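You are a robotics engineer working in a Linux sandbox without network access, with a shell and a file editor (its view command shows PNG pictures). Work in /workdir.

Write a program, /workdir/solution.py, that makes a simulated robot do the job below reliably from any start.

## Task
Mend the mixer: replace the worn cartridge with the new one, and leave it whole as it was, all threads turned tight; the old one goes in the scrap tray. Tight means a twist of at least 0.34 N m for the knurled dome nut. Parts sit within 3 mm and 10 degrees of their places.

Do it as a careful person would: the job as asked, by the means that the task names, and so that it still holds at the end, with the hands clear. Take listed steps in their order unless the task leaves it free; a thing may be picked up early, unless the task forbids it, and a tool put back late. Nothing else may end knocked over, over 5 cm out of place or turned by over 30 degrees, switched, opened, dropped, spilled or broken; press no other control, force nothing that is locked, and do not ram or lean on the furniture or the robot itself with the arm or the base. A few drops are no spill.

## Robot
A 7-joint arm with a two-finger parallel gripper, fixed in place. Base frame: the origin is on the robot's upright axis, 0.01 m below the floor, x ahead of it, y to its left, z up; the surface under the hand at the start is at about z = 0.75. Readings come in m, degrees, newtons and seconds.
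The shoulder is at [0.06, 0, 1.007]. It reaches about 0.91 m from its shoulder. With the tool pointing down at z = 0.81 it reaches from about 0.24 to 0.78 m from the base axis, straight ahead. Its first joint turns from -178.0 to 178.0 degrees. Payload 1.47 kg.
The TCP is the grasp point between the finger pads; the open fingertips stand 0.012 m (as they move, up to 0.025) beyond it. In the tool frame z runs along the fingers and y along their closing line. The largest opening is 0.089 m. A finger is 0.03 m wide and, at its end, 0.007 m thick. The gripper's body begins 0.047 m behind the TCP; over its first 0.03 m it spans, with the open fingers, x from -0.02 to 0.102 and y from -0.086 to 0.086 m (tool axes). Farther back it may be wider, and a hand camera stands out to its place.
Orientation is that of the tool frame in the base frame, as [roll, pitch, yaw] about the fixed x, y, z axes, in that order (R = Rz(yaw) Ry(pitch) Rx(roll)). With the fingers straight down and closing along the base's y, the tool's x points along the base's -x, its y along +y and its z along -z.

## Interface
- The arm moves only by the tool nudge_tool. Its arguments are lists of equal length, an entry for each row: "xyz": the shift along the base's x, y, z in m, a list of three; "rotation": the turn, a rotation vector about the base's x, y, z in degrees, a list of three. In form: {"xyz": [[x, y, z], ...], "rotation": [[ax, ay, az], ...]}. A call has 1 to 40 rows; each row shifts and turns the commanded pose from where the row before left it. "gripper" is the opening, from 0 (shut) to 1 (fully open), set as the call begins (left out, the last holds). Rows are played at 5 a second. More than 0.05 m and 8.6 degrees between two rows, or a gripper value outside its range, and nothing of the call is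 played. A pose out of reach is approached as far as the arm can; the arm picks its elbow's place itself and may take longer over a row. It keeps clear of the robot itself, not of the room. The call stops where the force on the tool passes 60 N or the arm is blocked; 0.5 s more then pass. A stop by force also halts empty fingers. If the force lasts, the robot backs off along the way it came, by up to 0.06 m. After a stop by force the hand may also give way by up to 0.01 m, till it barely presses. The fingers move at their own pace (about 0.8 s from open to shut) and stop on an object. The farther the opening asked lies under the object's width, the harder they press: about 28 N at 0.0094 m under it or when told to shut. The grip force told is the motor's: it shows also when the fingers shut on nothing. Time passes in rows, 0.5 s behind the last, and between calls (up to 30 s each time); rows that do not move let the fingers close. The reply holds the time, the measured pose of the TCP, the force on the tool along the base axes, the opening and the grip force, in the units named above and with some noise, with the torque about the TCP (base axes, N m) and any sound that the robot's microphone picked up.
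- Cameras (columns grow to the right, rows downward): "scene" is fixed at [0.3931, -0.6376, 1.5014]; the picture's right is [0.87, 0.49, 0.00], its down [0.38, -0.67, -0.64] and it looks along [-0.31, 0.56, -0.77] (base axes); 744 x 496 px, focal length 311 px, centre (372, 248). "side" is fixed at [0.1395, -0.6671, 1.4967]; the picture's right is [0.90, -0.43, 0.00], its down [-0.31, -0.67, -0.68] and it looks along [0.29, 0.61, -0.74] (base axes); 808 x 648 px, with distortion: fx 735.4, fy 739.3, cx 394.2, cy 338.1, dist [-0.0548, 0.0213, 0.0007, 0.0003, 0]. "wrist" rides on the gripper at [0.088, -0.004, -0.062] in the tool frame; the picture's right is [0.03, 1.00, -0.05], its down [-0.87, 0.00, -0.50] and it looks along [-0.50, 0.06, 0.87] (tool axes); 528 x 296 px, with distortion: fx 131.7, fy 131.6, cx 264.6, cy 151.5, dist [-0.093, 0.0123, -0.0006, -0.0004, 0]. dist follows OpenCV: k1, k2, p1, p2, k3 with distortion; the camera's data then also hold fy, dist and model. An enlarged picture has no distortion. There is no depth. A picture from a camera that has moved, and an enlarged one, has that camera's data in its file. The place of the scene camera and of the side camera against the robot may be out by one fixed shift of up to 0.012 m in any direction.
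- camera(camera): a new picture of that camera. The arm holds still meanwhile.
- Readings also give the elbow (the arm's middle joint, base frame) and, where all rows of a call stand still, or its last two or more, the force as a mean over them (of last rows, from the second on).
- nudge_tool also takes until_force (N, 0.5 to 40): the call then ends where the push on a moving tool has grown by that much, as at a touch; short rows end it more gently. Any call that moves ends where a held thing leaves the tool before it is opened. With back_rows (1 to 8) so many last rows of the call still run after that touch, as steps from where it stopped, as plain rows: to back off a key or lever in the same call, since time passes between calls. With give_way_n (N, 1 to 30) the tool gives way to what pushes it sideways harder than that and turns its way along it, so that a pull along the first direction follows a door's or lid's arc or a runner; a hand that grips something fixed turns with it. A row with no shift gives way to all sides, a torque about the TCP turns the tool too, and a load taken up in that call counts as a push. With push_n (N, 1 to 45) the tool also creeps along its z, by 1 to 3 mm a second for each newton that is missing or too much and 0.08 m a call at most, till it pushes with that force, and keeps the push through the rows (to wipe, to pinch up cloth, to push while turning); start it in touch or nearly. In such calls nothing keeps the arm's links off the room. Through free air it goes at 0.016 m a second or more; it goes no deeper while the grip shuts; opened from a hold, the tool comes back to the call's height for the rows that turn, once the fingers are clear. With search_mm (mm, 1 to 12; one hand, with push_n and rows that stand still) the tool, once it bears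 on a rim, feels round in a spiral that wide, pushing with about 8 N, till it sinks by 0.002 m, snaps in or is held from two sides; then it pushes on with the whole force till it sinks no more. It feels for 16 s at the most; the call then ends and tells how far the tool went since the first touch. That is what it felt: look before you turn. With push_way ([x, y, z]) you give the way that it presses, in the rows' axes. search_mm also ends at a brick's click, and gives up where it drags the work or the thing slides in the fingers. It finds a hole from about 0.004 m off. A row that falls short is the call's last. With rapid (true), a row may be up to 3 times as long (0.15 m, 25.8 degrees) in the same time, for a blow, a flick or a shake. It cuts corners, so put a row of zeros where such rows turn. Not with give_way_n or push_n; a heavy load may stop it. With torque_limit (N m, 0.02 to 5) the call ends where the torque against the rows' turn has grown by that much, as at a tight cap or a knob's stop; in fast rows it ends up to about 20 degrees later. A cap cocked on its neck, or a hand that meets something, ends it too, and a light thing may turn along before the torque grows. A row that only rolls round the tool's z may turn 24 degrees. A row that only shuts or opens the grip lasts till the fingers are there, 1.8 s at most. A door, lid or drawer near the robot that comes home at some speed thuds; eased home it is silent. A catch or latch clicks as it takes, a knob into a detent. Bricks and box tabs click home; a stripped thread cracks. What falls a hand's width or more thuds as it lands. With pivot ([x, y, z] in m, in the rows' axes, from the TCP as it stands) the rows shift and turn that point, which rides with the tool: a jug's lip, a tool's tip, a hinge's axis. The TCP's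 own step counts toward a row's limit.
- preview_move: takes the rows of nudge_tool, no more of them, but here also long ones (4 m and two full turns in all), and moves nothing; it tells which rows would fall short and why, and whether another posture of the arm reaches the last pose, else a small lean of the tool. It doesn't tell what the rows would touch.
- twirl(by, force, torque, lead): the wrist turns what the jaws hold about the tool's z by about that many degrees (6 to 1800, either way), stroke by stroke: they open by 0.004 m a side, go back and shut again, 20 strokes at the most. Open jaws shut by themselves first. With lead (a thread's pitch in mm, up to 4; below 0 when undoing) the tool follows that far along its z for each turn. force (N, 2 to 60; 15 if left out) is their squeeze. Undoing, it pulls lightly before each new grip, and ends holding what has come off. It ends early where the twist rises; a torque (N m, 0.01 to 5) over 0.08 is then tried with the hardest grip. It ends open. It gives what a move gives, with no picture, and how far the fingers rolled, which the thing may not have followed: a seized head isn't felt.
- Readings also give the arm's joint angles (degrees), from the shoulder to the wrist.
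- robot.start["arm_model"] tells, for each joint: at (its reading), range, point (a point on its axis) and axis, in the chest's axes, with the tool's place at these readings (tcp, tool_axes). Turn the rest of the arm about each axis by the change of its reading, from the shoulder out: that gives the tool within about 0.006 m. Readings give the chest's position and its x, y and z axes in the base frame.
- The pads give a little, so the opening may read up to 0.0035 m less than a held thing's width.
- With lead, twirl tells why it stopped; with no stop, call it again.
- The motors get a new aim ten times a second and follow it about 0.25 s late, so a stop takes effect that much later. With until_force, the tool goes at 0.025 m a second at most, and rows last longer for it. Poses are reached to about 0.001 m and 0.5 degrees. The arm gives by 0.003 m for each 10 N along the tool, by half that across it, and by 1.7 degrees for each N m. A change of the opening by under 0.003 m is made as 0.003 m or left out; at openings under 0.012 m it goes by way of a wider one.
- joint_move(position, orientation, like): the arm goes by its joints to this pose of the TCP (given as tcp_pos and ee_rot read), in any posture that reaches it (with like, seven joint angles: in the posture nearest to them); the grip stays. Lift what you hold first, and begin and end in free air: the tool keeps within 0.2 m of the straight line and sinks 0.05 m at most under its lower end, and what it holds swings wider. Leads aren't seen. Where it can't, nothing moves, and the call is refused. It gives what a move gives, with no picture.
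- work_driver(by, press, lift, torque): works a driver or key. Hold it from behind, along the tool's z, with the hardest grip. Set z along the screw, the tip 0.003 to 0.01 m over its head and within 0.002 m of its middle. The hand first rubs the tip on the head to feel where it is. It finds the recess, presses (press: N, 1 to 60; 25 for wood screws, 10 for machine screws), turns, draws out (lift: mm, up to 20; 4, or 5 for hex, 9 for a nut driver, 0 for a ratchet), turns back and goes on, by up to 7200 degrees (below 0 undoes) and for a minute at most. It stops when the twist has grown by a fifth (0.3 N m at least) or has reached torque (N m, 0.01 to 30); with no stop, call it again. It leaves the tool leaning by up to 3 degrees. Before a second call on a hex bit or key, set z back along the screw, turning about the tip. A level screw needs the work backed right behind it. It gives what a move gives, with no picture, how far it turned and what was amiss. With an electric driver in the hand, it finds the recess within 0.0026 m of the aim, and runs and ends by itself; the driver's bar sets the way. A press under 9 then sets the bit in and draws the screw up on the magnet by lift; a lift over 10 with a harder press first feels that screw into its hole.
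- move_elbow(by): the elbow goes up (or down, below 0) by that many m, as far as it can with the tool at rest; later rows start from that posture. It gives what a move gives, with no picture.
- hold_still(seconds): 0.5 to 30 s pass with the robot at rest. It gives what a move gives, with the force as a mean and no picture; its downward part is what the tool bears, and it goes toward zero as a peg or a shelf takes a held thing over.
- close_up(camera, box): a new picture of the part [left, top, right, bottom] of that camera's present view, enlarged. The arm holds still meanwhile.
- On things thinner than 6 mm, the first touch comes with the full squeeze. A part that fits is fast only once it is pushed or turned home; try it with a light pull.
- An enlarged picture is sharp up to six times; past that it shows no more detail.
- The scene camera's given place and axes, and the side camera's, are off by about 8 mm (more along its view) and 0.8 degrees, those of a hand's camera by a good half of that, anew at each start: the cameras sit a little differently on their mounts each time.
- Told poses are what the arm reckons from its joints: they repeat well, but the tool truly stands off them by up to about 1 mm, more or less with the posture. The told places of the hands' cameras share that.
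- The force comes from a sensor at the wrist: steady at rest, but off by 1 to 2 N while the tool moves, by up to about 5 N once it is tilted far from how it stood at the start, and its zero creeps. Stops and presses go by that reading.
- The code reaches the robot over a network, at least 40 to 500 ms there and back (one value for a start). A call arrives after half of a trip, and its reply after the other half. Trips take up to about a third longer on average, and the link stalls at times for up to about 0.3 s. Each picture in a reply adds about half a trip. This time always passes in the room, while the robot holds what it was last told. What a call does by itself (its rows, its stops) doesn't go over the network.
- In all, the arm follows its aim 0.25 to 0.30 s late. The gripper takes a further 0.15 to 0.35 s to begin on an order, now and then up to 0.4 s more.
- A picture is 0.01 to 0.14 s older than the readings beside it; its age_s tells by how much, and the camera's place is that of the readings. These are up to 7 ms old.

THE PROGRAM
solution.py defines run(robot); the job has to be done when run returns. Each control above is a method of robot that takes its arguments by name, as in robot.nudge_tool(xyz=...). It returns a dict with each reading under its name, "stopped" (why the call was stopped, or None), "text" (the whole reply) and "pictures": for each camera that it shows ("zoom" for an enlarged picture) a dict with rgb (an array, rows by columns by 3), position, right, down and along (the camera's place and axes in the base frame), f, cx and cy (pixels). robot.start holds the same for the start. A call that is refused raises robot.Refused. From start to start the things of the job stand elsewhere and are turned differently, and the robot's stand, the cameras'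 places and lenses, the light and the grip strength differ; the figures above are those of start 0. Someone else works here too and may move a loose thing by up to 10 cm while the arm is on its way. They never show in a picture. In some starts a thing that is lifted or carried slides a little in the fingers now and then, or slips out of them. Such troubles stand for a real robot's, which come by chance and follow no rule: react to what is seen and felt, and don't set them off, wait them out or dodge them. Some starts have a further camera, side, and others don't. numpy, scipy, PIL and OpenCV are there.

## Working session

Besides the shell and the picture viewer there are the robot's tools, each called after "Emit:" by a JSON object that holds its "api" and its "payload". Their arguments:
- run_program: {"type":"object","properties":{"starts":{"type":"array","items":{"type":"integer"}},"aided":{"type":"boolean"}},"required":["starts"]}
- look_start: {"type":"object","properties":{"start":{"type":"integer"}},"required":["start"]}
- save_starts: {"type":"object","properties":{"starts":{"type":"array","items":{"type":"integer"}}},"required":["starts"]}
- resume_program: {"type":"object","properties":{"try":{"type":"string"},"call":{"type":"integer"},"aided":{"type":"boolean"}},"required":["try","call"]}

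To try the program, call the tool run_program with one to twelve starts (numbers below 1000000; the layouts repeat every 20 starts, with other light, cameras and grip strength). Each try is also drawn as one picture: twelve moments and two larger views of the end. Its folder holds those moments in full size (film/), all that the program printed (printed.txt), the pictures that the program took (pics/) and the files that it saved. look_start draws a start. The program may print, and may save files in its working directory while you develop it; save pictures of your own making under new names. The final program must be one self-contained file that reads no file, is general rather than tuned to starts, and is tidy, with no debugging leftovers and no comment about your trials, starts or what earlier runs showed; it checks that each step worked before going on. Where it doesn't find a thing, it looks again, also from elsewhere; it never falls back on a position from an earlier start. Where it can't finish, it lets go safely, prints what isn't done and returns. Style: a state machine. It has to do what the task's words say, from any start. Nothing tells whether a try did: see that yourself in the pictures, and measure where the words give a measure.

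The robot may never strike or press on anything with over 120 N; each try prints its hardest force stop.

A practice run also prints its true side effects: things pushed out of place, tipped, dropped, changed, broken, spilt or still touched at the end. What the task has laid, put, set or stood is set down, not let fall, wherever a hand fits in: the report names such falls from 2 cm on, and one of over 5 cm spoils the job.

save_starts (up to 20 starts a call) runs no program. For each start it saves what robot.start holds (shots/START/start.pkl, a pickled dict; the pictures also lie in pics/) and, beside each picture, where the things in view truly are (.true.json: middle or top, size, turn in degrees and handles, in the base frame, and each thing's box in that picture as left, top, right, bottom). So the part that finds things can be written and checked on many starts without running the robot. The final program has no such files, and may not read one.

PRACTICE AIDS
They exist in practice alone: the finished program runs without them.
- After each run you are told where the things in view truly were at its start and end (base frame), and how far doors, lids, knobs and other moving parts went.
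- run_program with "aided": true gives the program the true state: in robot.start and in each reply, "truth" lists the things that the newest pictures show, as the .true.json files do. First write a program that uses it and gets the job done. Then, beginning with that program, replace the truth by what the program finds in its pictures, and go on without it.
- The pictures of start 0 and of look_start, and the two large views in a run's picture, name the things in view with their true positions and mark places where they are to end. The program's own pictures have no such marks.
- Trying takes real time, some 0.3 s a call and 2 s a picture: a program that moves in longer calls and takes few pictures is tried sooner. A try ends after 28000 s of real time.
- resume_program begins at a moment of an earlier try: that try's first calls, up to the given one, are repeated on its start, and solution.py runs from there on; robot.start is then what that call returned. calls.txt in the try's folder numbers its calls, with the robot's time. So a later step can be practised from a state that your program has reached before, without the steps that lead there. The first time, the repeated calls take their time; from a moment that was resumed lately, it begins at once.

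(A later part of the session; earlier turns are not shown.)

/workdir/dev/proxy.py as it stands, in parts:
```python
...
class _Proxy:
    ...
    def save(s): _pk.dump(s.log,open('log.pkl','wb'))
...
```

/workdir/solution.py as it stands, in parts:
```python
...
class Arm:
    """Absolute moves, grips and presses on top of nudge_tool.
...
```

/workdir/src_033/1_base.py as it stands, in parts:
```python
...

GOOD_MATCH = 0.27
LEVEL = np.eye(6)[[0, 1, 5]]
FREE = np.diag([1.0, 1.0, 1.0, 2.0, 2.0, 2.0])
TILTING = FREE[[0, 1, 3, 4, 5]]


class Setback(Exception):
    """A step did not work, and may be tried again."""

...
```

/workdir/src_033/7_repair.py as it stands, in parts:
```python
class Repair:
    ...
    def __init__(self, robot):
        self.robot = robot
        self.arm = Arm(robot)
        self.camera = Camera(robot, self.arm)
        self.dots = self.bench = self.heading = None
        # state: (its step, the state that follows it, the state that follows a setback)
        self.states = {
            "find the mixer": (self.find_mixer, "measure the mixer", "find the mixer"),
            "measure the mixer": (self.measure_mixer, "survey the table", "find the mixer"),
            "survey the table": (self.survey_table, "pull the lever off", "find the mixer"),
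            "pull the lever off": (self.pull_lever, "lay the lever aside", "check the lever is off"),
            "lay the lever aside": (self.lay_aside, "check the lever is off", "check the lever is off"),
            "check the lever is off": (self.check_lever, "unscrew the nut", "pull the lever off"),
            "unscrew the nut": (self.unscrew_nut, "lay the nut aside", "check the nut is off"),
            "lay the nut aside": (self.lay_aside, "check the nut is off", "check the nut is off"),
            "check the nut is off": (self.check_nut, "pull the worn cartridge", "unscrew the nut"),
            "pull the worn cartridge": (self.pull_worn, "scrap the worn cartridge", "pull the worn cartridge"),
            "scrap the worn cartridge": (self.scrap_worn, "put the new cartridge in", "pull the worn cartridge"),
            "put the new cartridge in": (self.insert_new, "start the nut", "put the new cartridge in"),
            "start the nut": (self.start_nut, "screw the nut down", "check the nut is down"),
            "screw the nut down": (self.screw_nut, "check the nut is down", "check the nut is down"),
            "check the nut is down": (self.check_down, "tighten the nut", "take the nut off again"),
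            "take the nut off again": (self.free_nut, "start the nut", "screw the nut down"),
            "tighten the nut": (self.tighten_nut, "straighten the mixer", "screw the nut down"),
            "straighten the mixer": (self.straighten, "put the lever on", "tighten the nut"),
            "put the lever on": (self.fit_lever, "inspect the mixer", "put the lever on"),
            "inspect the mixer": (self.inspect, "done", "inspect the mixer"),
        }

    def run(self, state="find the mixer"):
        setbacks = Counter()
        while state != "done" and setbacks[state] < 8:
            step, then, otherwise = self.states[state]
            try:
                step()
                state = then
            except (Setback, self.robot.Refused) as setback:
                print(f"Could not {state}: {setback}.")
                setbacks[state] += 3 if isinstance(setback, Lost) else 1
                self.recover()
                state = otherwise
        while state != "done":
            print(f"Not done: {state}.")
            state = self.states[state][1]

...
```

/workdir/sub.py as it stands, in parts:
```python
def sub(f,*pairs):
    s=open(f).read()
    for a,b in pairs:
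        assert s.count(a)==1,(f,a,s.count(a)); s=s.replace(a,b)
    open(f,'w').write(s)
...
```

View /workdir/runs/034_start104/film.png

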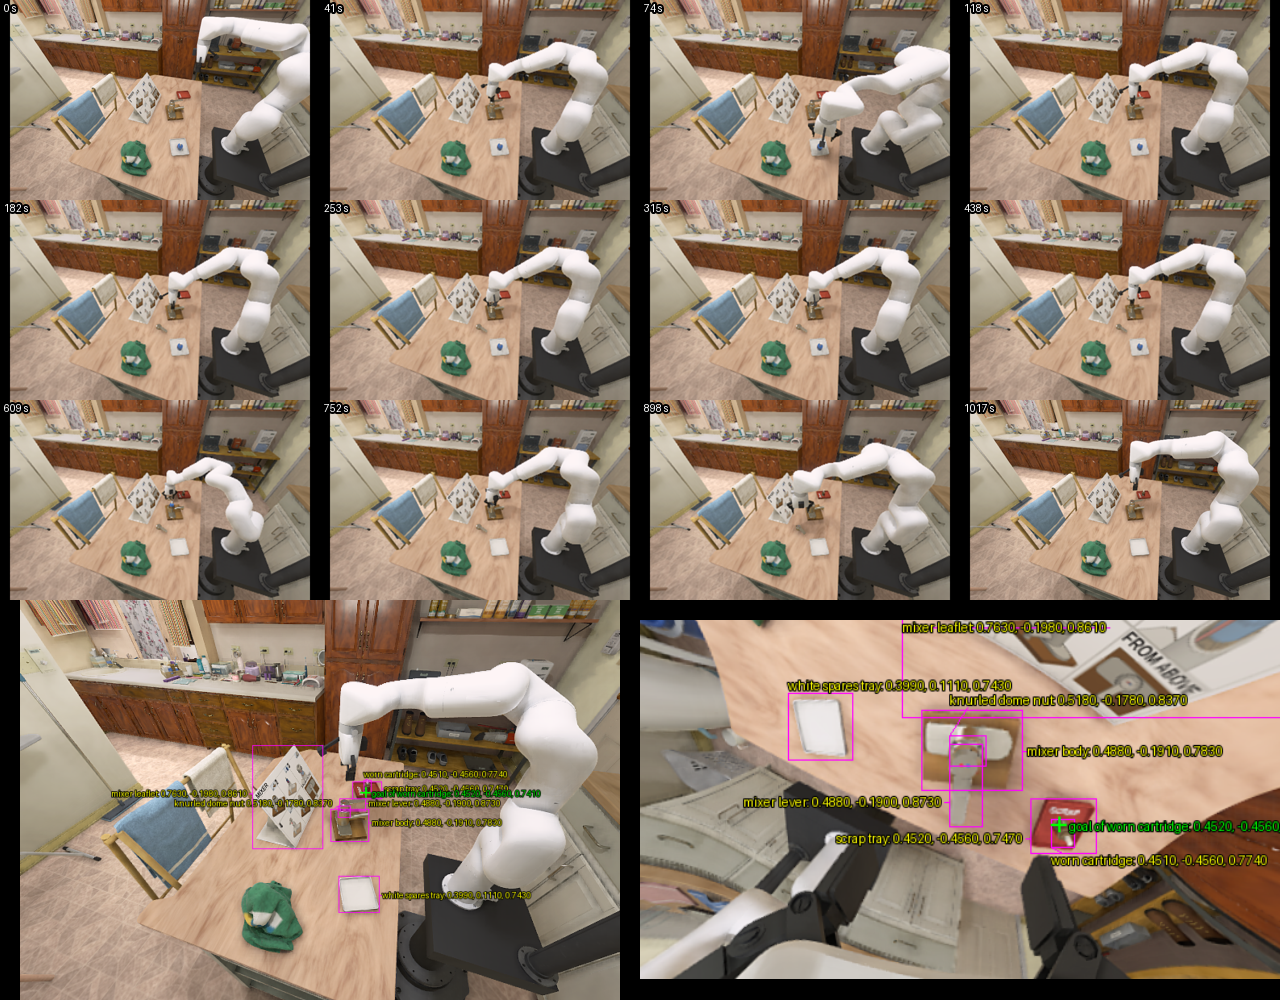

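View /workdir/runs/034_start106/film.png

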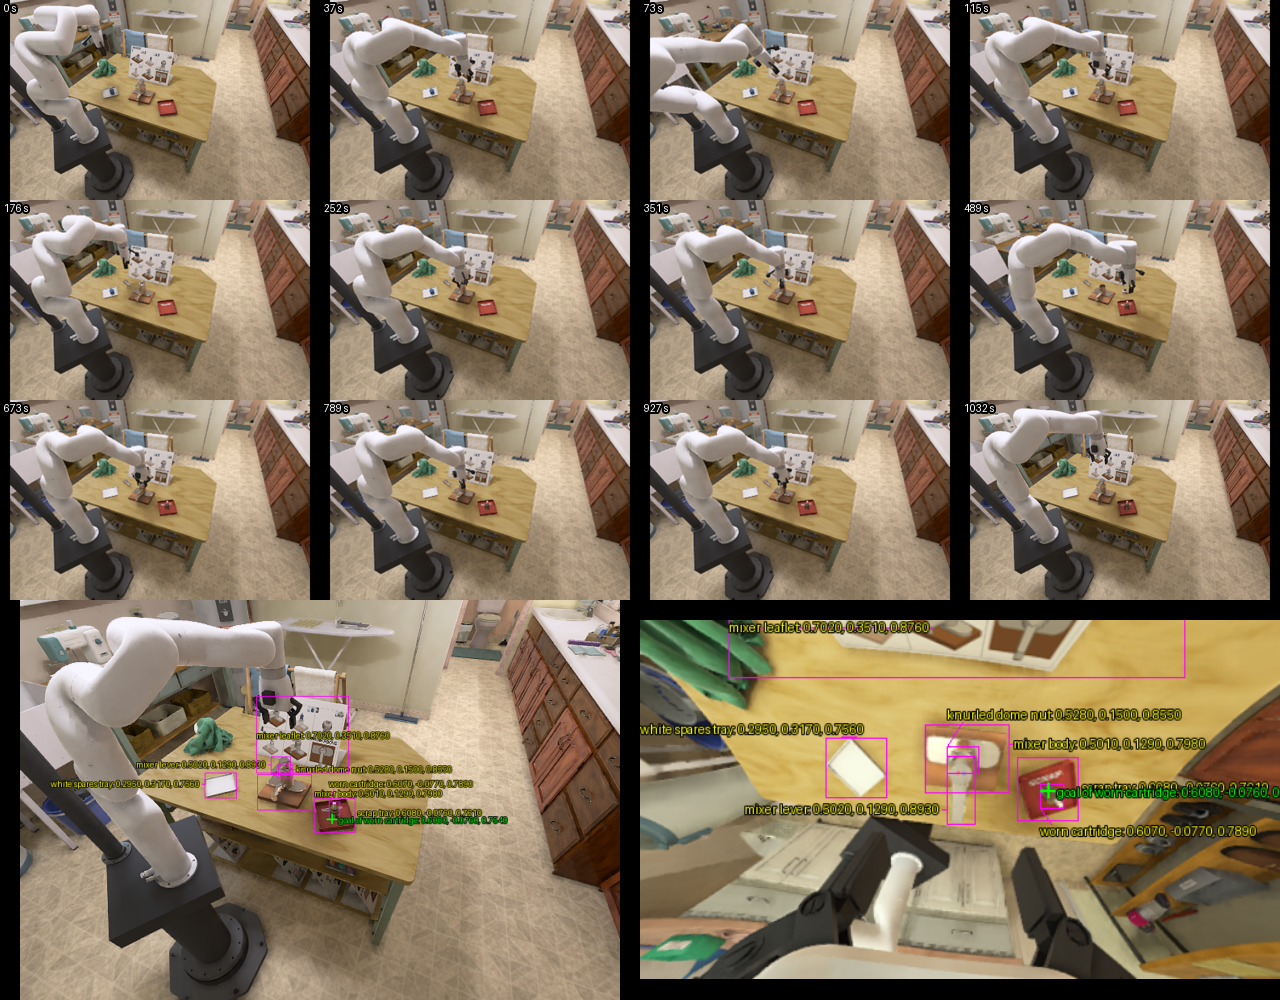

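```bash
cd /workdir; cp solution.py solution_034.py; ls runs/034_start104 runs/034_start104/film
```

```text
runs/034_start104:
calls.txt
film
film.png
pics
printed.txt
solution.py

runs/034_start104/film:
00_0s.png
01_41s.png
02_74s.png
03_118s.png
04_182s.png
05_253s.png
06_315s.png
07_438s.png
08_609s.png
09_752s.png
10_898s.png
11_1017s.png
```

Emit:
{"api": "run_program", "payload": {"starts": [110,111,112,113,114,115,116,117,118,119]}}

```text
start 110: the program ran to its end; ended at 1029 s after 481 calls; force stops 0; side effects: none; picture: runs/035_start110/film.png
truly, at the start (base frame, m): mixer body middle [0.473, -0.267, 0.782], turned -96.0 degrees; new cartridge middle [0.444, 0.025, 0.772], turned 0.0 degrees; knurled dome nut middle [0.508, -0.271, 0.84], turned -96.0 degrees; mixer lever middle [0.473, -0.268, 0.879], turned -96.0 degrees; fct scrap top [0.446, -0.478, 0.737], turned -98.0 degrees; white spares tray middle [0.471, 0.04, 0.738], turned -82.0 degrees
truly, at the end (base frame, m): mixer body middle [0.474, -0.264, 0.782], turned -100.0 degrees; new cartridge middle [0.507, -0.27, 0.842], turned -100.0 degrees; knurled dome nut middle [0.508, -0.27, 0.84], turned 108.0 degrees; mixer lever middle [0.474, -0.265, 0.879], turned -100.0 degrees; worn cartridge middle [0.444, -0.476, 0.773], turned -141.0 degrees; fct scrap top [0.446, -0.478, 0.737], turned -98.0 degrees; mixer leaflet middle [0.733, -0.199, 0.857], turned -95.0 degrees; scrap tray middle [0.446, -0.478, 0.744], turned -98.0 degrees; white spares tray middle [0.471, 0.04, 0.738], turned -82.0 degrees
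The nut is tightened to 0.58 N m.
Could not put the lever on: the lever has moved.
The mixer is mended, and the worn cartridge lies in the scrap tray.

start 111: the program ran to its end; ended at 900 s after 421 calls; force stops 0; side effects: none; picture: runs/035_start111/film.png
truly, at the start (base frame, m): mixer body middle [0.533, 0.389, 0.781], turned -30.0 degrees; new cartridge middle [0.213, 0.493, 0.772], turned -109.0 degrees; knurled dome nut middle [0.549, 0.417, 0.835], turned 34.0 degrees; mixer lever middle [0.533, 0.389, 0.871], turned -30.0 degrees; fct scrap top [0.616, 0.177, 0.739], turned -52.0 degrees; white spares tray middle [0.186, 0.496, 0.741], turned -55.0 degrees
truly, at the end (base frame, m): mixer body middle [0.533, 0.391, 0.781], turned -31.0 degrees; new cartridge middle [0.549, 0.418, 0.836], turned -31.0 degrees; knurled dome nut middle [0.549, 0.419, 0.835], turned 34.0 degrees; mixer lever middle [0.533, 0.391, 0.871], turned -30.0 degrees; worn cartridge middle [0.615, 0.177, 0.772], turned -72.0 degrees; fct scrap top [0.618, 0.178, 0.739], turned -52.0 degrees; mixer leaflet middle [0.588, 0.614, 0.858], turned -35.0 degrees; scrap tray middle [0.618, 0.178, 0.745], turned -52.0 degrees
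The nut is tightened to 0.51 N m.
The mixer is mended, and the worn cartridge lies in the scrap tray.

start 112: the program ran to its end; ended at 1062 s after 441 calls; force stops 0; side effects: none; picture: runs/035_start112/film.png
truly, at the start (base frame, m): mixer body middle [0.479, 0.465, 0.781], turned -51.0 degrees; new cartridge middle [0.325, 0.428, 0.773], turned 68.0 degrees; knurled dome nut middle [0.504, 0.485, 0.835], turned -51.0 degrees; mixer lever middle [0.479, 0.465, 0.871], turned -51.0 degrees; fct scrap top [0.674, 0.097, 0.74], turned -36.0 degrees
truly, at the end (base frame, m): mixer body middle [0.482, 0.466, 0.781], turned -49.0 degrees; new cartridge middle [0.505, 0.487, 0.836], turned -49.0 degrees; knurled dome nut middle [0.506, 0.487, 0.835], turned 56.0 degrees; mixer lever middle [0.482, 0.466, 0.871], turned -48.0 degrees; worn cartridge middle [0.672, 0.097, 0.773], turned -81.0 degrees; fct scrap top [0.674, 0.097, 0.74], turned -36.0 degrees; mixer leaflet middle [0.677, 0.573, 0.861], turned -43.0 degrees; white spares tray middle [0.308, 0.422, 0.741], turned -36.0 degrees
The nut is tightened to 0.54 N m.
The mixer is mended, and the worn cartridge lies in the scrap tray.

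start 113: the program ran to its end; ended at 891 s after 447 calls; force stops 0; side effects: none; picture: runs/035_start113/film.png
truly, at the start (base frame, m): mixer body middle [0.45, 0.308, 0.789], turned -33.0 degrees; new cartridge middle [0.159, 0.509, 0.78], turned -86.0 degrees; knurled dome nut middle [0.468, 0.336, 0.845], turned -33.0 degrees; mixer lever middle [0.45, 0.308, 0.882], turned -33.0 degrees; fct scrap top [0.64, 0.161, 0.745], turned -21.0 degrees; scrap tray middle [0.64, 0.161, 0.753], turned -21.0 degrees
truly, at the end (base frame, m): mixer body middle [0.449, 0.309, 0.789], turned -35.0 degrees; new cartridge middle [0.467, 0.336, 0.846], turned -35.0 degrees; knurled dome nut middle [0.468, 0.337, 0.845], turned -154.0 degrees; mixer lever middle [0.449, 0.31, 0.882], turned -35.0 degrees; worn cartridge middle [0.638, 0.16, 0.78], turned -74.0 degrees; fct scrap top [0.64, 0.161, 0.745], turned -21.0 degrees; mixer leaflet middle [0.64, 0.604, 0.873], turned -38.0 degrees; scrap tray middle [0.64, 0.161, 0.753], turned -21.0 degrees
The nut is tightened to 0.53 N m.
The mixer is mended, and the worn cartridge lies in the scrap tray.

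start 114: the program ran to its end; ended at 1616 s after 777 calls; force stops 0; side effects: none; picture: runs/035_start114/film.png
truly, at the start (base frame, m): mixer body middle [0.479, 0.415, 0.778], turned -77.0 degrees; new cartridge middle [0.145, 0.551, 0.771], turned -90.0 degrees; knurled dome nut middle [0.509, 0.422, 0.83], turned -77.0 degrees; mixer lever middle [0.479, 0.415, 0.864], turned -77.0 degrees; fct scrap top [0.601, 0.224, 0.739], turned -32.0 degrees; scrap tray middle [0.601, 0.224, 0.746], turned -32.0 degrees
truly, at the end (base frame, m): mixer body middle [0.477, 0.414, 0.778], turned -77.0 degrees; new cartridge middle [0.505, 0.42, 0.831], turned -78.0 degrees; knurled dome nut middle [0.506, 0.42, 0.83], turned -92.0 degrees; mixer lever middle [0.477, 0.414, 0.864], turned -77.0 degrees; worn cartridge middle [0.599, 0.224, 0.754], turned -127.0 degrees; fct scrap top [0.601, 0.224, 0.739], turned -32.0 degrees; mixer leaflet middle [0.57, 0.626, 0.866], turned -34.0 degrees; scrap tray middle [0.601, 0.224, 0.746], turned -32.0 degrees
Could not scrap the worn cartridge: it slipped out of the fingers.
Could not pull the worn cartridge: something is in the way of the fingers.
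Could not pull the worn cartridge: something is in the way of the fingers.
Could not pull the worn cartridge: something is in the way of the fingers.
Could not pull the worn cartridge: something is in the way of the fingers.
Could not pull the worn cartridge: something is in the way of the fingers.
The nut is tightened to 0.41 N m.
The mixer is mended, and the worn cartridge lies in the scrap tray.

start 115: the program ran to its end; ended at 1127 s after 452 calls; force stops 0; side effects: none; picture: runs/035_start115/film.png
truly, at the start (base frame, m): mixer body middle [0.477, 0.345, 0.788], turned -37.0 degrees; new cartridge middle [0.256, 0.542, 0.78], turned -163.0 degrees; knurled dome nut middle [0.496, 0.371, 0.842], turned -37.0 degrees; mixer lever middle [0.477, 0.345, 0.878], turned -37.0 degrees; fct scrap top [0.688, 0.108, 0.747], turned -55.0 degrees; white spares tray middle [0.278, 0.534, 0.749], turned -46.0 degrees
truly, at the end (base frame, m): mixer body middle [0.475, 0.347, 0.788], turned -37.0 degrees; new cartridge middle [0.494, 0.372, 0.844], turned -38.0 degrees; knurled dome nut middle [0.495, 0.373, 0.842], turned -78.0 degrees; mixer lever middle [0.476, 0.347, 0.878], turned -37.0 degrees; worn cartridge middle [0.686, 0.107, 0.78], turned -80.0 degrees; fct scrap top [0.688, 0.108, 0.747], turned -55.0 degrees; mixer leaflet middle [0.717, 0.546, 0.868], turned -42.0 degrees; white spares tray middle [0.278, 0.534, 0.749], turned -46.0 degrees; scrap tray middle [0.688, 0.108, 0.754], turned -55.0 degrees
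The nut is tightened to 0.56 N m.
The mixer is mended, and the worn cartridge lies in the scrap tray.

start 116: the program ran to its end; ended at 1506 s after 712 calls; force stops 0; side effects: none; picture: runs/035_start116/film.png
truly, at the start (base frame, m): mixer body middle [0.594, 0.204, 0.787], turned -21.0 degrees; new cartridge middle [0.359, 0.403, 0.778], turned 126.0 degrees; knurled dome nut middle [0.606, 0.235, 0.842], turned 25.0 degrees; mixer lever middle [0.594, 0.204, 0.878], turned -21.0 degrees; fct scrap top [0.668, -0.059, 0.744], turned -103.0 degrees
truly, at the end (base frame, m): mixer body middle [0.593, 0.206, 0.787], turned -22.0 degrees; new cartridge middle [0.605, 0.235, 0.843], turned -23.0 degrees; knurled dome nut middle [0.606, 0.236, 0.842], turned -52.0 degrees; mixer lever middle [0.593, 0.206, 0.878], turned -22.0 degrees; worn cartridge middle [0.668, -0.059, 0.778], turned -95.0 degrees; fct scrap top [0.668, -0.059, 0.744], turned -103.0 degrees; mixer leaflet middle [0.76, 0.375, 0.867], turned -59.0 degrees; scrap tray middle [0.668, -0.059, 0.75], turned -103.0 degrees; white spares tray middle [0.35, 0.419, 0.746], turned -23.0 degrees
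Could not pull the worn cartridge: it sits too tight.
The nut is tightened to 0.54 N m.
The mixer is mended, and the worn cartridge lies in the scrap tray.

start 117: the program ran to its end; ended at 903 s after 410 calls; force stops 0; side effects: none; picture: runs/035_start117/film.png
truly, at the start (base frame, m): mixer body middle [0.405, -0.156, 0.794], turned -82.0 degrees; new cartridge middle [0.474, 0.215, 0.786], turned -63.0 degrees; knurled dome nut middle [0.438, -0.152, 0.851], turned 43.0 degrees; mixer lever middle [0.405, -0.156, 0.887], turned -82.0 degrees; fct scrap top [0.532, -0.32, 0.751], turned -74.0 degrees; scrap tray middle [0.532, -0.32, 0.758], turned -74.0 degrees
truly, at the end (base frame, m): mixer body middle [0.404, -0.158, 0.794], turned -79.0 degrees; new cartridge middle [0.436, -0.153, 0.852], turned -79.0 degrees; knurled dome nut middle [0.437, -0.152, 0.85], turned -109.0 degrees; mixer lever middle [0.405, -0.158, 0.887], turned -79.0 degrees; worn cartridge middle [0.53, -0.32, 0.786], turned -124.0 degrees; fct scrap top [0.532, -0.32, 0.751], turned -74.0 degrees; scrap tray middle [0.532, -0.32, 0.758], turned -74.0 degrees; mixer leaflet middle [0.775, -0.05, 0.873], turned -84.0 degrees
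The nut is tightened to 0.71 N m.
The mixer is mended, and the worn cartridge lies in the scrap tray.

start 118: the program ran to its end; ended at 939 s after 451 calls; force stops 0; side effects: none; picture: runs/035_start118/film.png
truly, at the start (base frame, m): mixer body middle [0.448, 0.025, 0.78], turned -61.0 degrees; new cartridge middle [0.36, 0.257, 0.772], turned 77.0 degrees; knurled dome nut middle [0.477, 0.041, 0.837], turned 153.0 degrees; mixer lever middle [0.448, 0.025, 0.873], turned -61.0 degrees; fct scrap top [0.593, -0.177, 0.737], turned -61.0 degrees; white spares tray middle [0.335, 0.267, 0.74], turned -85.0 degrees
truly, at the end (base frame, m): mixer body middle [0.448, 0.026, 0.78], turned -62.0 degrees; new cartridge middle [0.476, 0.042, 0.837], turned -61.0 degrees; knurled dome nut middle [0.477, 0.042, 0.836], turned 65.0 degrees; mixer lever middle [0.449, 0.026, 0.873], turned -61.0 degrees; worn cartridge middle [0.591, -0.178, 0.772], turned -108.0 degrees; fct scrap top [0.593, -0.177, 0.737], turned -61.0 degrees; scrap tray middle [0.593, -0.177, 0.745], turned -61.0 degrees; white spares tray middle [0.335, 0.267, 0.74], turned -85.0 degrees; mixer leaflet middle [0.771, 0.218, 0.862], turned -57.0 degrees
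The nut is tightened to 0.55 N m.
The mixer is mended, and the worn cartridge lies in the scrap tray.

start 119: the program ran to its end; ended at 1027 s after 434 calls; force stops 0; side effects: none; picture: runs/035_start119/film.png
truly, at the start (base frame, m): mixer body middle [0.522, 0.212, 0.791], turned -38.0 degrees; new cartridge middle [0.38, 0.416, 0.783], turned -137.0 degrees; knurled dome nut middle [0.541, 0.237, 0.844], turned -38.0 degrees; mixer lever middle [0.522, 0.213, 0.88], turned -38.0 degrees; fct scrap top [0.624, -0.073, 0.75], turned -44.0 degrees; scrap tray middle [0.624, -0.073, 0.757], turned -44.0 degrees
truly, at the end (base frame, m): mixer body middle [0.521, 0.212, 0.791], turned -39.0 degrees; new cartridge middle [0.54, 0.235, 0.846], turned -39.0 degrees; knurled dome nut middle [0.541, 0.237, 0.844], turned -127.0 degrees; mixer lever middle [0.521, 0.212, 0.88], turned -39.0 degrees; worn cartridge middle [0.623, -0.073, 0.783], turned -97.0 degrees; fct scrap top [0.624, -0.073, 0.75], turned -44.0 degrees; mixer leaflet middle [0.753, 0.334, 0.87], turned -54.0 degrees; white spares tray middle [0.406, 0.428, 0.753], turned -54.0 degrees; scrap tray middle [0.624, -0.073, 0.757], turned -44.0 degrees
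Could not start the nut: the nut has moved.
Could not check the nut is down: it is not on its seat.
The nut is tightened to 0.49 N m.
The mixer is mended, and the worn cartridge lies in the scrap tray.
```

View /workdir/runs/035_start114/film.png

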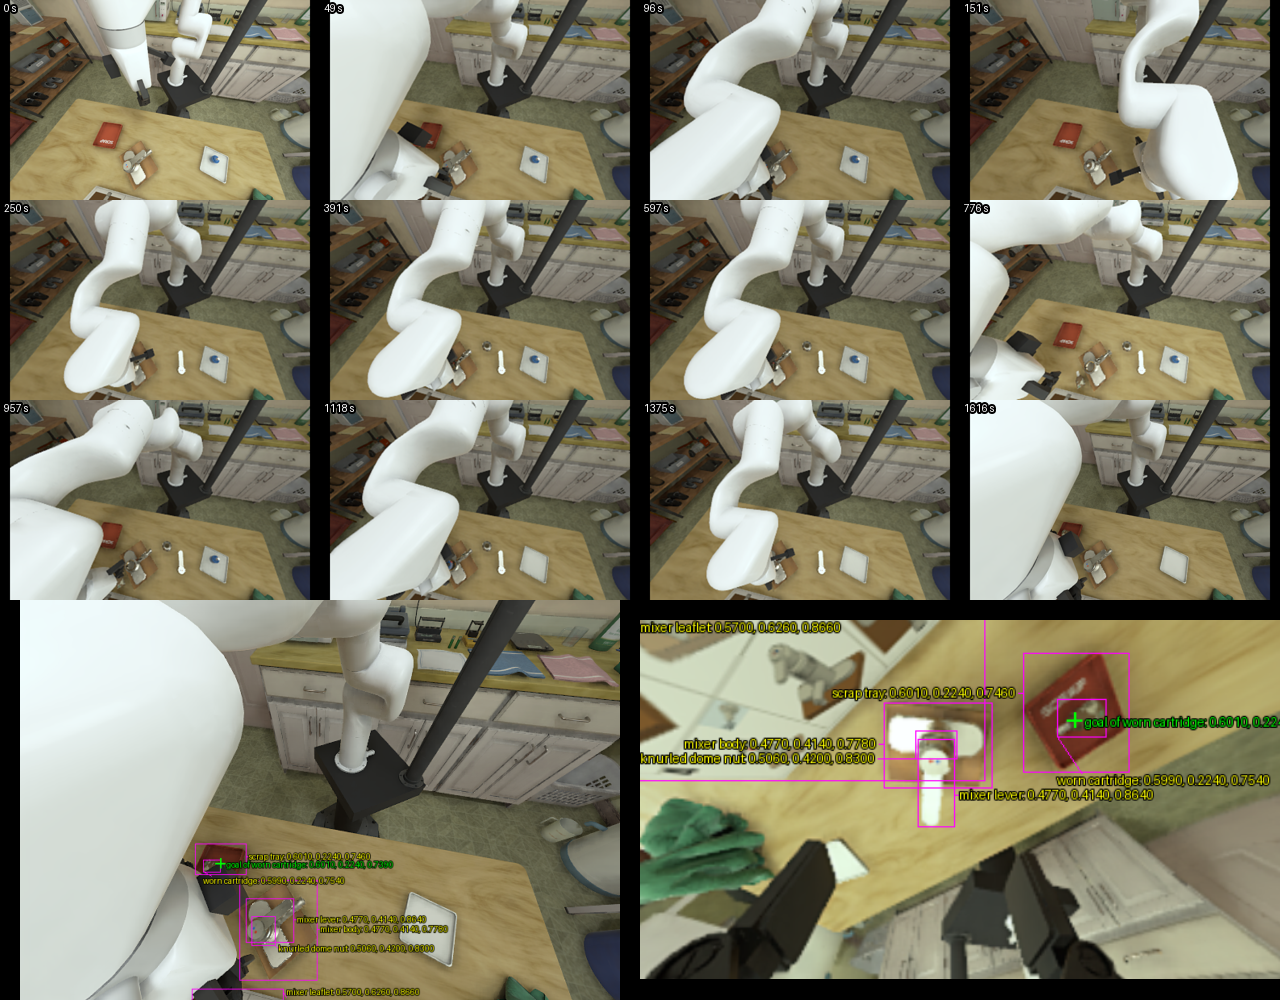

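```bash
cd /workdir; ls runs/035_start114/pics | wc -l; ls runs/035_start114/pics | grep png | tr '\n' ' ' | cut -c1-3000; echo; grep -n "" runs/035_start114/calls.txt | sed -n '230,420p' | cut -c1-170
```

```text
200
000_scene.png 000_side.png 000_wrist.png 001_wrist.png 006_zoom.png 008_zoom.png 011_zoom.png 013_zoom.png 015_zoom.png 018_zoom.png 020_zoom.png 023_zoom.png 025_zoom.png 028_zoom.png 030_zoom.png 033_zoom.png 039_zoom.png 043_wrist.png 046_wrist.png 048_wrist.png 050_wrist.png 054_zoom.png 057_zoom.png 059_zoom.png 063_zoom.png 066_zoom.png 068_zoom.png 073_zoom.png 093_zoom.png 096_zoom.png 098_zoom.png 101_zoom.png 105_zoom.png 212_zoom.png 214_zoom.png 216_zoom.png 219_zoom.png 223_zoom.png 437_zoom.png 440_zoom.png 442_zoom.png 444_zoom.png 448_zoom.png 450_zoom.png 453_zoom.png 457_zoom.png 464_zoom.png 466_zoom.png 468_zoom.png 472_zoom.png 482_zoom.png 484_zoom.png 486_zoom.png 490_zoom.png 496_zoom.png 499_zoom.png 501_zoom.png 505_zoom.png 514_zoom.png 516_zoom.png 519_zoom.png 523_zoom.png 531_zoom.png 533_zoom.png 535_zoom.png 538_zoom.png 541_zoom.png 545_zoom.png 552_zoom.png 562_zoom.png 564_zoom.png 567_zoom.png 569_zoom.png 571_zoom.png 573_zoom.png 575_zoom.png 579_zoom.png 585_zoom.png 589_zoom.png 640_zoom.png 642_zoom.png 644_zoom.png 648_zoom.png 655_zoom.png 658_zoom.png 721_zoom.png 723_zoom.png 725_zoom.png 727_zoom.png 731_zoom.png 761_zoom.png 765_zoom.png 797_zoom.png 799_zoom.png 802_zoom.png 804_zoom.png 808_zoom.png 814_zoom.png 817_zoom.png 841_zoom.png 

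230:230 464.2 s nudge_tool
231:231 465.6 s nudge_tool
232:232 467.9 s nudge_tool
233:233 469.4 s nudge_tool
234:234 471.6 s nudge_tool
235:235 473.1 s nudge_tool
236:236 475.3 s nudge_tool
237:237 476.8 s nudge_tool
238:238 479.0 s nudge_tool
239:239 480.5 s nudge_tool
240:240 482.8 s nudge_tool
241:241 484.2 s nudge_tool
242:242 486.5 s nudge_tool
243:243 488.3 s nudge_tool
244:244 490.2 s nudge_tool
245:245 491.7 s nudge_tool
246:246 493.5 s nudge_tool
247:247 495.8 s nudge_tool
248:248 497.2 s nudge_tool
249:249 499.5 s nudge_tool
250:250 501.0 s nudge_tool
251:251 503.2 s nudge_tool
252:252 504.7 s nudge_tool
253:253 506.9 s nudge_tool
254:254 508.4 s nudge_tool
255:255 510.6 s nudge_tool
256:256 512.1 s nudge_tool
257:257 514.4 s nudge_tool
258:258 515.8 s nudge_tool
259:259 518.1 s nudge_tool
260:260 519.5 s nudge_tool
261:261 521.8 s nudge_tool
262:262 523.6 s nudge_tool
263:263 525.1 s nudge_tool
264:264 527.0 s nudge_tool
265:265 529.2 s nudge_tool
266:266 530.7 s nudge_tool
267:267 532.9 s nudge_tool
268:268 534.4 s nudge_tool
269:269 536.6 s nudge_tool
270:270 538.1 s nudge_tool
271:271 540.4 s nudge_tool
272:272 541.8 s nudge_tool
273:273 544.1 s nudge_tool
274:274 545.5 s nudge_tool
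275:275 547.8 s nudge_tool
276:276 549.3 s nudge_tool
277:277 551.5 s nudge_tool
278:278 553.0 s nudge_tool
279:279 555.2 s nudge_tool
280:280 557.1 s nudge_tool
281:281 559.0 s nudge_tool
282:282 560.4 s nudge_tool
283:283 562.3 s nudge_tool
284:284 564.5 s nudge_tool
285:285 566.0 s nudge_tool
286:286 568.3 s nudge_tool
287:287 569.7 s nudge_tool
288:288 572.0 s nudge_tool
289:289 573.5 s nudge_tool
290:290 575.7 s nudge_tool
291:291 577.2 s nudge_tool
292:292 579.4 s nudge_tool
293:293 580.9 s nudge_tool
294:294 583.1 s nudge_tool
295:295 584.6 s nudge_tool
296:296 586.9 s nudge_tool
297:297 588.3 s nudge_tool
298:298 590.6 s nudge_tool
299:299 592.5 s nudge_tool
300:300 593.9 s nudge_tool
301:301 595.4 s nudge_tool
302:302 597.2 s nudge_tool
303:303 599.5 s nudge_tool
304:304 601.0 s nudge_tool
305:305 603.2 s nudge_tool
306:306 604.7 s nudge_tool
307:307 607.0 s nudge_tool
308:308 608.4 s nudge_tool
309:309 610.7 s nudge_tool
310:310 612.1 s nudge_tool
311:311 614.4 s nudge_tool
312:312 615.9 s nudge_tool
313:313 618.1 s nudge_tool
314:314 619.6 s nudge_tool
315:315 621.8 s nudge_tool
316:316 623.3 s nudge_tool
317:317 625.5 s nudge_tool
318:318 627.4 s nudge_tool
319:319 628.9 s nudge_tool
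320:320 630.7 s nudge_tool
321:321 633.0 s nudge_tool
322:322 634.4 s nudge_tool
323:323 636.7 s nudge_tool
324:324 638.1 s nudge_tool
325:325 640.5 s nudge_tool
326:326 641.9 s nudge_tool
327:327 644.2 s nudge_tool
328:328 645.6 s nudge_tool
329:329 647.9 s nudge_tool
330:330 649.4 s nudge_tool
331:331 651.6 s nudge_tool
332:332 653.1 s nudge_tool
333:333 655.4 s nudge_tool
334:334 656.8 s nudge_tool
335:335 659.2 s nudge_tool
336:336 661.0 s nudge_tool
337:337 662.7 s nudge_tool
338:338 664.1 s nudge_tool
339:339 666.0 s nudge_tool
340:340 668.2 s nudge_tool
341:341 669.7 s nudge_tool
342:342 672.0 s nudge_tool
343:343 673.4 s nudge_tool
344:344 675.7 s nudge_tool
345:345 677.1 s nudge_tool
346:346 679.4 s nudge_tool
347:347 680.8 s nudge_tool
348:348 683.1 s nudge_tool
349:349 684.5 s nudge_tool
350:350 686.8 s nudge_tool
351:351 688.3 s nudge_tool
352:352 690.5 s nudge_tool
353:353 692.0 s nudge_tool
354:354 694.2 s nudge_tool
355:355 696.1 s nudge_tool
356:356 697.6 s nudge_tool
357:357 699.2 s nudge_tool
358:358 701.5 s nudge_tool
359:359 702.9 s nudge_tool
360:360 705.2 s nudge_tool
361:361 706.6 s nudge_tool
362:362 708.9 s nudge_tool
363:363 710.4 s nudge_tool
364:364 712.6 s nudge_tool
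365:365 714.1 s nudge_tool
366:366 716.4 s nudge_tool
367:367 717.8 s nudge_tool
368:368 720.1 s nudge_tool
369:369 721.5 s nudge_tool
370:370 723.8 s nudge_tool
371:371 725.3 s nudge_tool
372:372 727.5 s nudge_tool
373:373 729.2 s nudge_tool
374:374 730.6 s nudge_tool
375:375 732.5 s nudge_tool
376:376 734.8 s nudge_tool
377:377 736.2 s nudge_tool
378:378 737.7 s nudge_tool
379:379 739.5 s nudge_tool
380:380 741.4 s nudge_tool
381:381 742.6 s nudge_tool
382:382 744.3 s nudge_tool
383:383 745.6 s nudge_tool
384:384 746.8 s nudge_tool
385:385 749.1 s nudge_tool
386:386 750.9 s nudge_tool
387:387 751.1 s close_up
388:388 755.5 s nudge_tool
389:389 756.8 s nudge_tool
390:390 756.9 s close_up
391:391 762.1 s nudge_tool
392:392 762.3 s close_up
393:393 767.0 s nudge_tool
394:394 767.1 s close_up
395:395 773.4 s nudge_tool
396:396 776.4 s nudge_tool
397:397 776.6 s close_up
398:398 782.6 s nudge_tool
399:399 782.7 s close_up
400:400 784.1 s nudge_tool
401:401 788.8 s nudge_tool
402:402 788.9 s close_up
403:403 799.4 s nudge_tool
404:404 801.2 s nudge_tool
405:405 803.5 s nudge_tool
406:406 803.6 s close_up
407:407 807.7 s nudge_tool
408:408 809.4 s nudge_tool
409:409 811.2 s nudge_tool
410:410 813.1 s nudge_tool
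411:411 817.4 s nudge_tool
412:412 817.5 s close_up
413:413 823.1 s nudge_tool
414:414 823.2 s close_up
415:415 828.0 s nudge_tool
416:416 828.1 s close_up
417:417 839.0 s nudge_tool
418:418 840.8 s nudge_tool
419:419 843.1 s nudge_tool
420:420 843.2 s close_up
```

```bash
cd /workdir && python3 - <<'E'
from PIL import Image, ImageDraw
ns=[437,440,442,444,448,457,472,490,505,523,531,535,538,541,545,552,562,564,567,569]
W,H=300,230
im=Image.new('RGB',(5*W,4*H))
for i,n in enumerate(ns):
    p=Image.open(f'runs/035_start114/pics/{n:03d}_zoom.png').convert('RGB'); p.thumbnail((W-4,H-4))
    im.paste(p,((i%5)*W,(i//5)*H)); ImageDraw.Draw(im).text(((i%5)*W+3,(i//5)*H+3),str(n),fill='yellow')
im.save('m114.png')
E
```

```text
(no output)
```

View /workdir/m114.png

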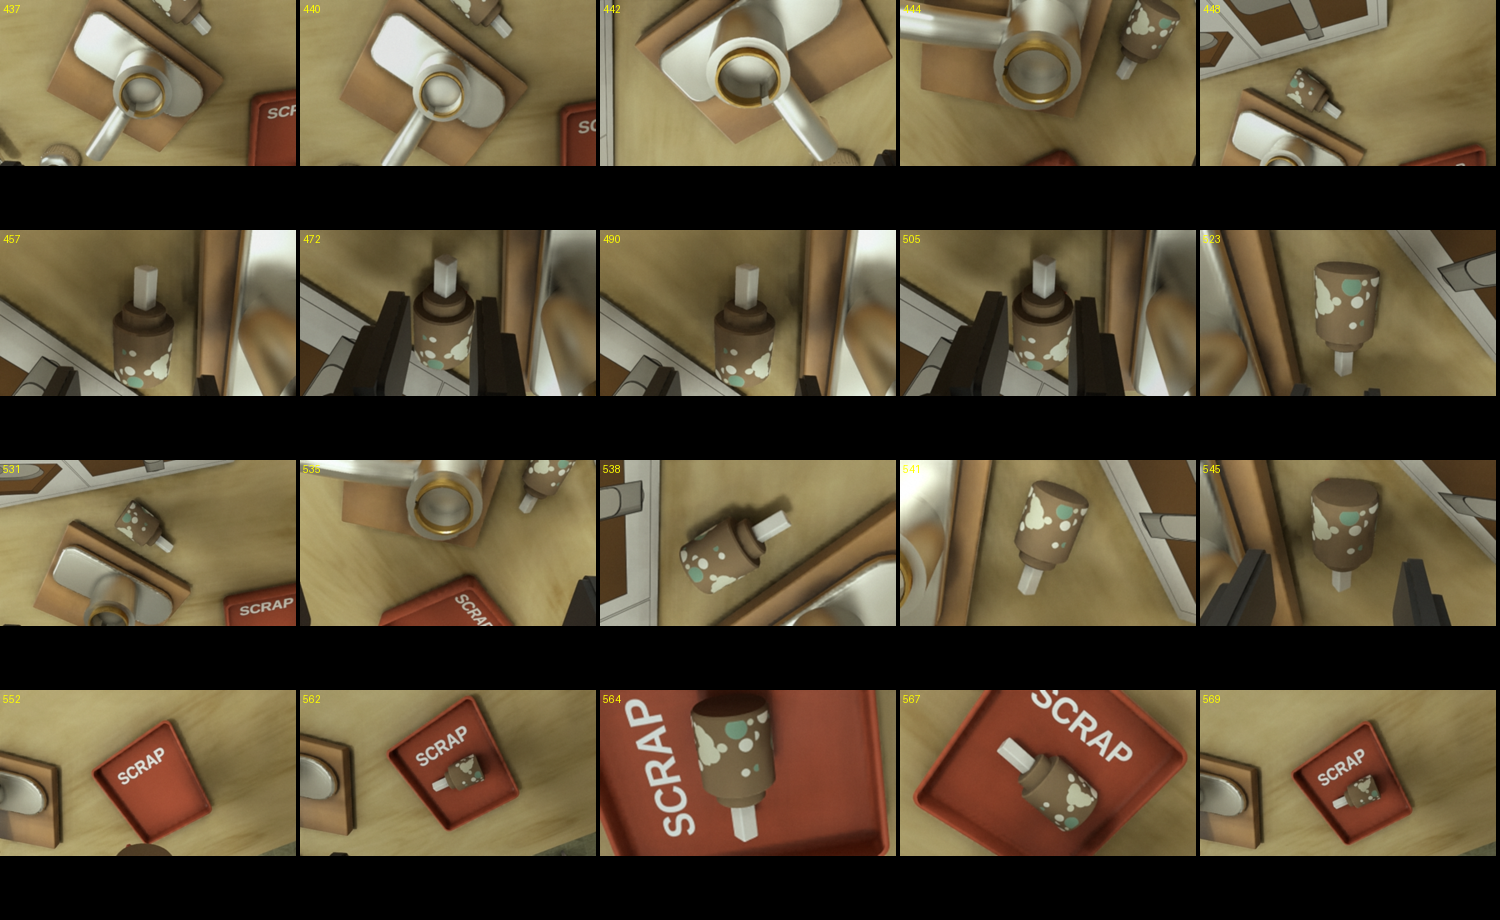

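```bash
cd /workdir && cp -r src src_035 && python3 - <<'E'
from sub import sub
sub('src/1_base.py',
 ("GOOD_MATCH = 0.27\n", "MOST_SETBACKS = 12\nGOOD_MATCH = 0.27\n"),
 ("TILTING = FREE[[0, 1, 3, 4, 5]]\n", "TILTING = FREE[[0, 1, 3, 4, 5]]\n\n# What the reckoning may raise on a picture that has nothing usable in it.\nMISREADINGS = (ArithmeticError, IndexError, ValueError, cv2.error)\n"))
sub('src/7_repair.py',
 ("        self.robot = robot\n        self.arm = Arm(robot)\n", "        self.troubles = (Setback, robot.Refused, *MISREADINGS)\n        self.arm = Arm(robot)\n"),
 ("setbacks[state] < 8:", "setbacks[state] < MOST_SETBACKS:"),
 ("            except (Setback, self.robot.Refused) as setback:\n                print(f\"Could not {state}", "            except self.troubles as setback:\n                print(f\"Could not {state}"),
 ("setbacks[state] += 3 if isinstance(setback, Lost) else 1", "setbacks[state] += MOST_SETBACKS // 3 if isinstance(setback, Lost) else 1"),
 ("            except (Setback, self.robot.Refused) as setback:\n                print(f\"Could not free", "            except self.troubles as setback:\n                print(f\"Could not free"))
E
./mk.sh final; diff solution_034.py solution.py; grep -n "self.robot" src/7_repair.py dev/*.py mkr.py | head; awk 'length>120' solution.py | wc -l
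```

```text
 1474 total
41a42
> MOST_SETBACKS = 12
46a48,50
> # What the reckoning may raise on a picture that has nothing usable in it.
> MISREADINGS = (ArithmeticError, IndexError, ValueError, cv2.error)
> 
1153c1157
<         self.robot = robot
---
>         self.troubles = (Setback, robot.Refused, *MISREADINGS)
1183c1187
<         while state != "done" and setbacks[state] < 8:
---
>         while state != "done" and setbacks[state] < MOST_SETBACKS:
1188c1192
<             except (Setback, self.robot.Refused) as setback:
---
>             except self.troubles as setback:
1190c1194
<                 setbacks[state] += 3 if isinstance(setback, Lost) else 1
---
>                 setbacks[state] += MOST_SETBACKS // 3 if isinstance(setback, Lost) else 1
1205c1209
<             except (Setback, self.robot.Refused) as setback:
---
>             except self.troubles as setback:
dev/arm.py:56:        self.robot = robot
dev/arm.py:88:            self._read(self.robot.nudge_tool(xyz=xyz, rotation=rotation, **options))
dev/arm.py:126:        self._read(self.robot.joint_move(position=[float(v) for v in p], like=like,
dev/spy.py:64:def _ini(self,robot):
dev/spy.py:65:    _G['robot']=robot; _G['job']=self; _init(self,robot); _G['arm']=a=self.arm
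0
```

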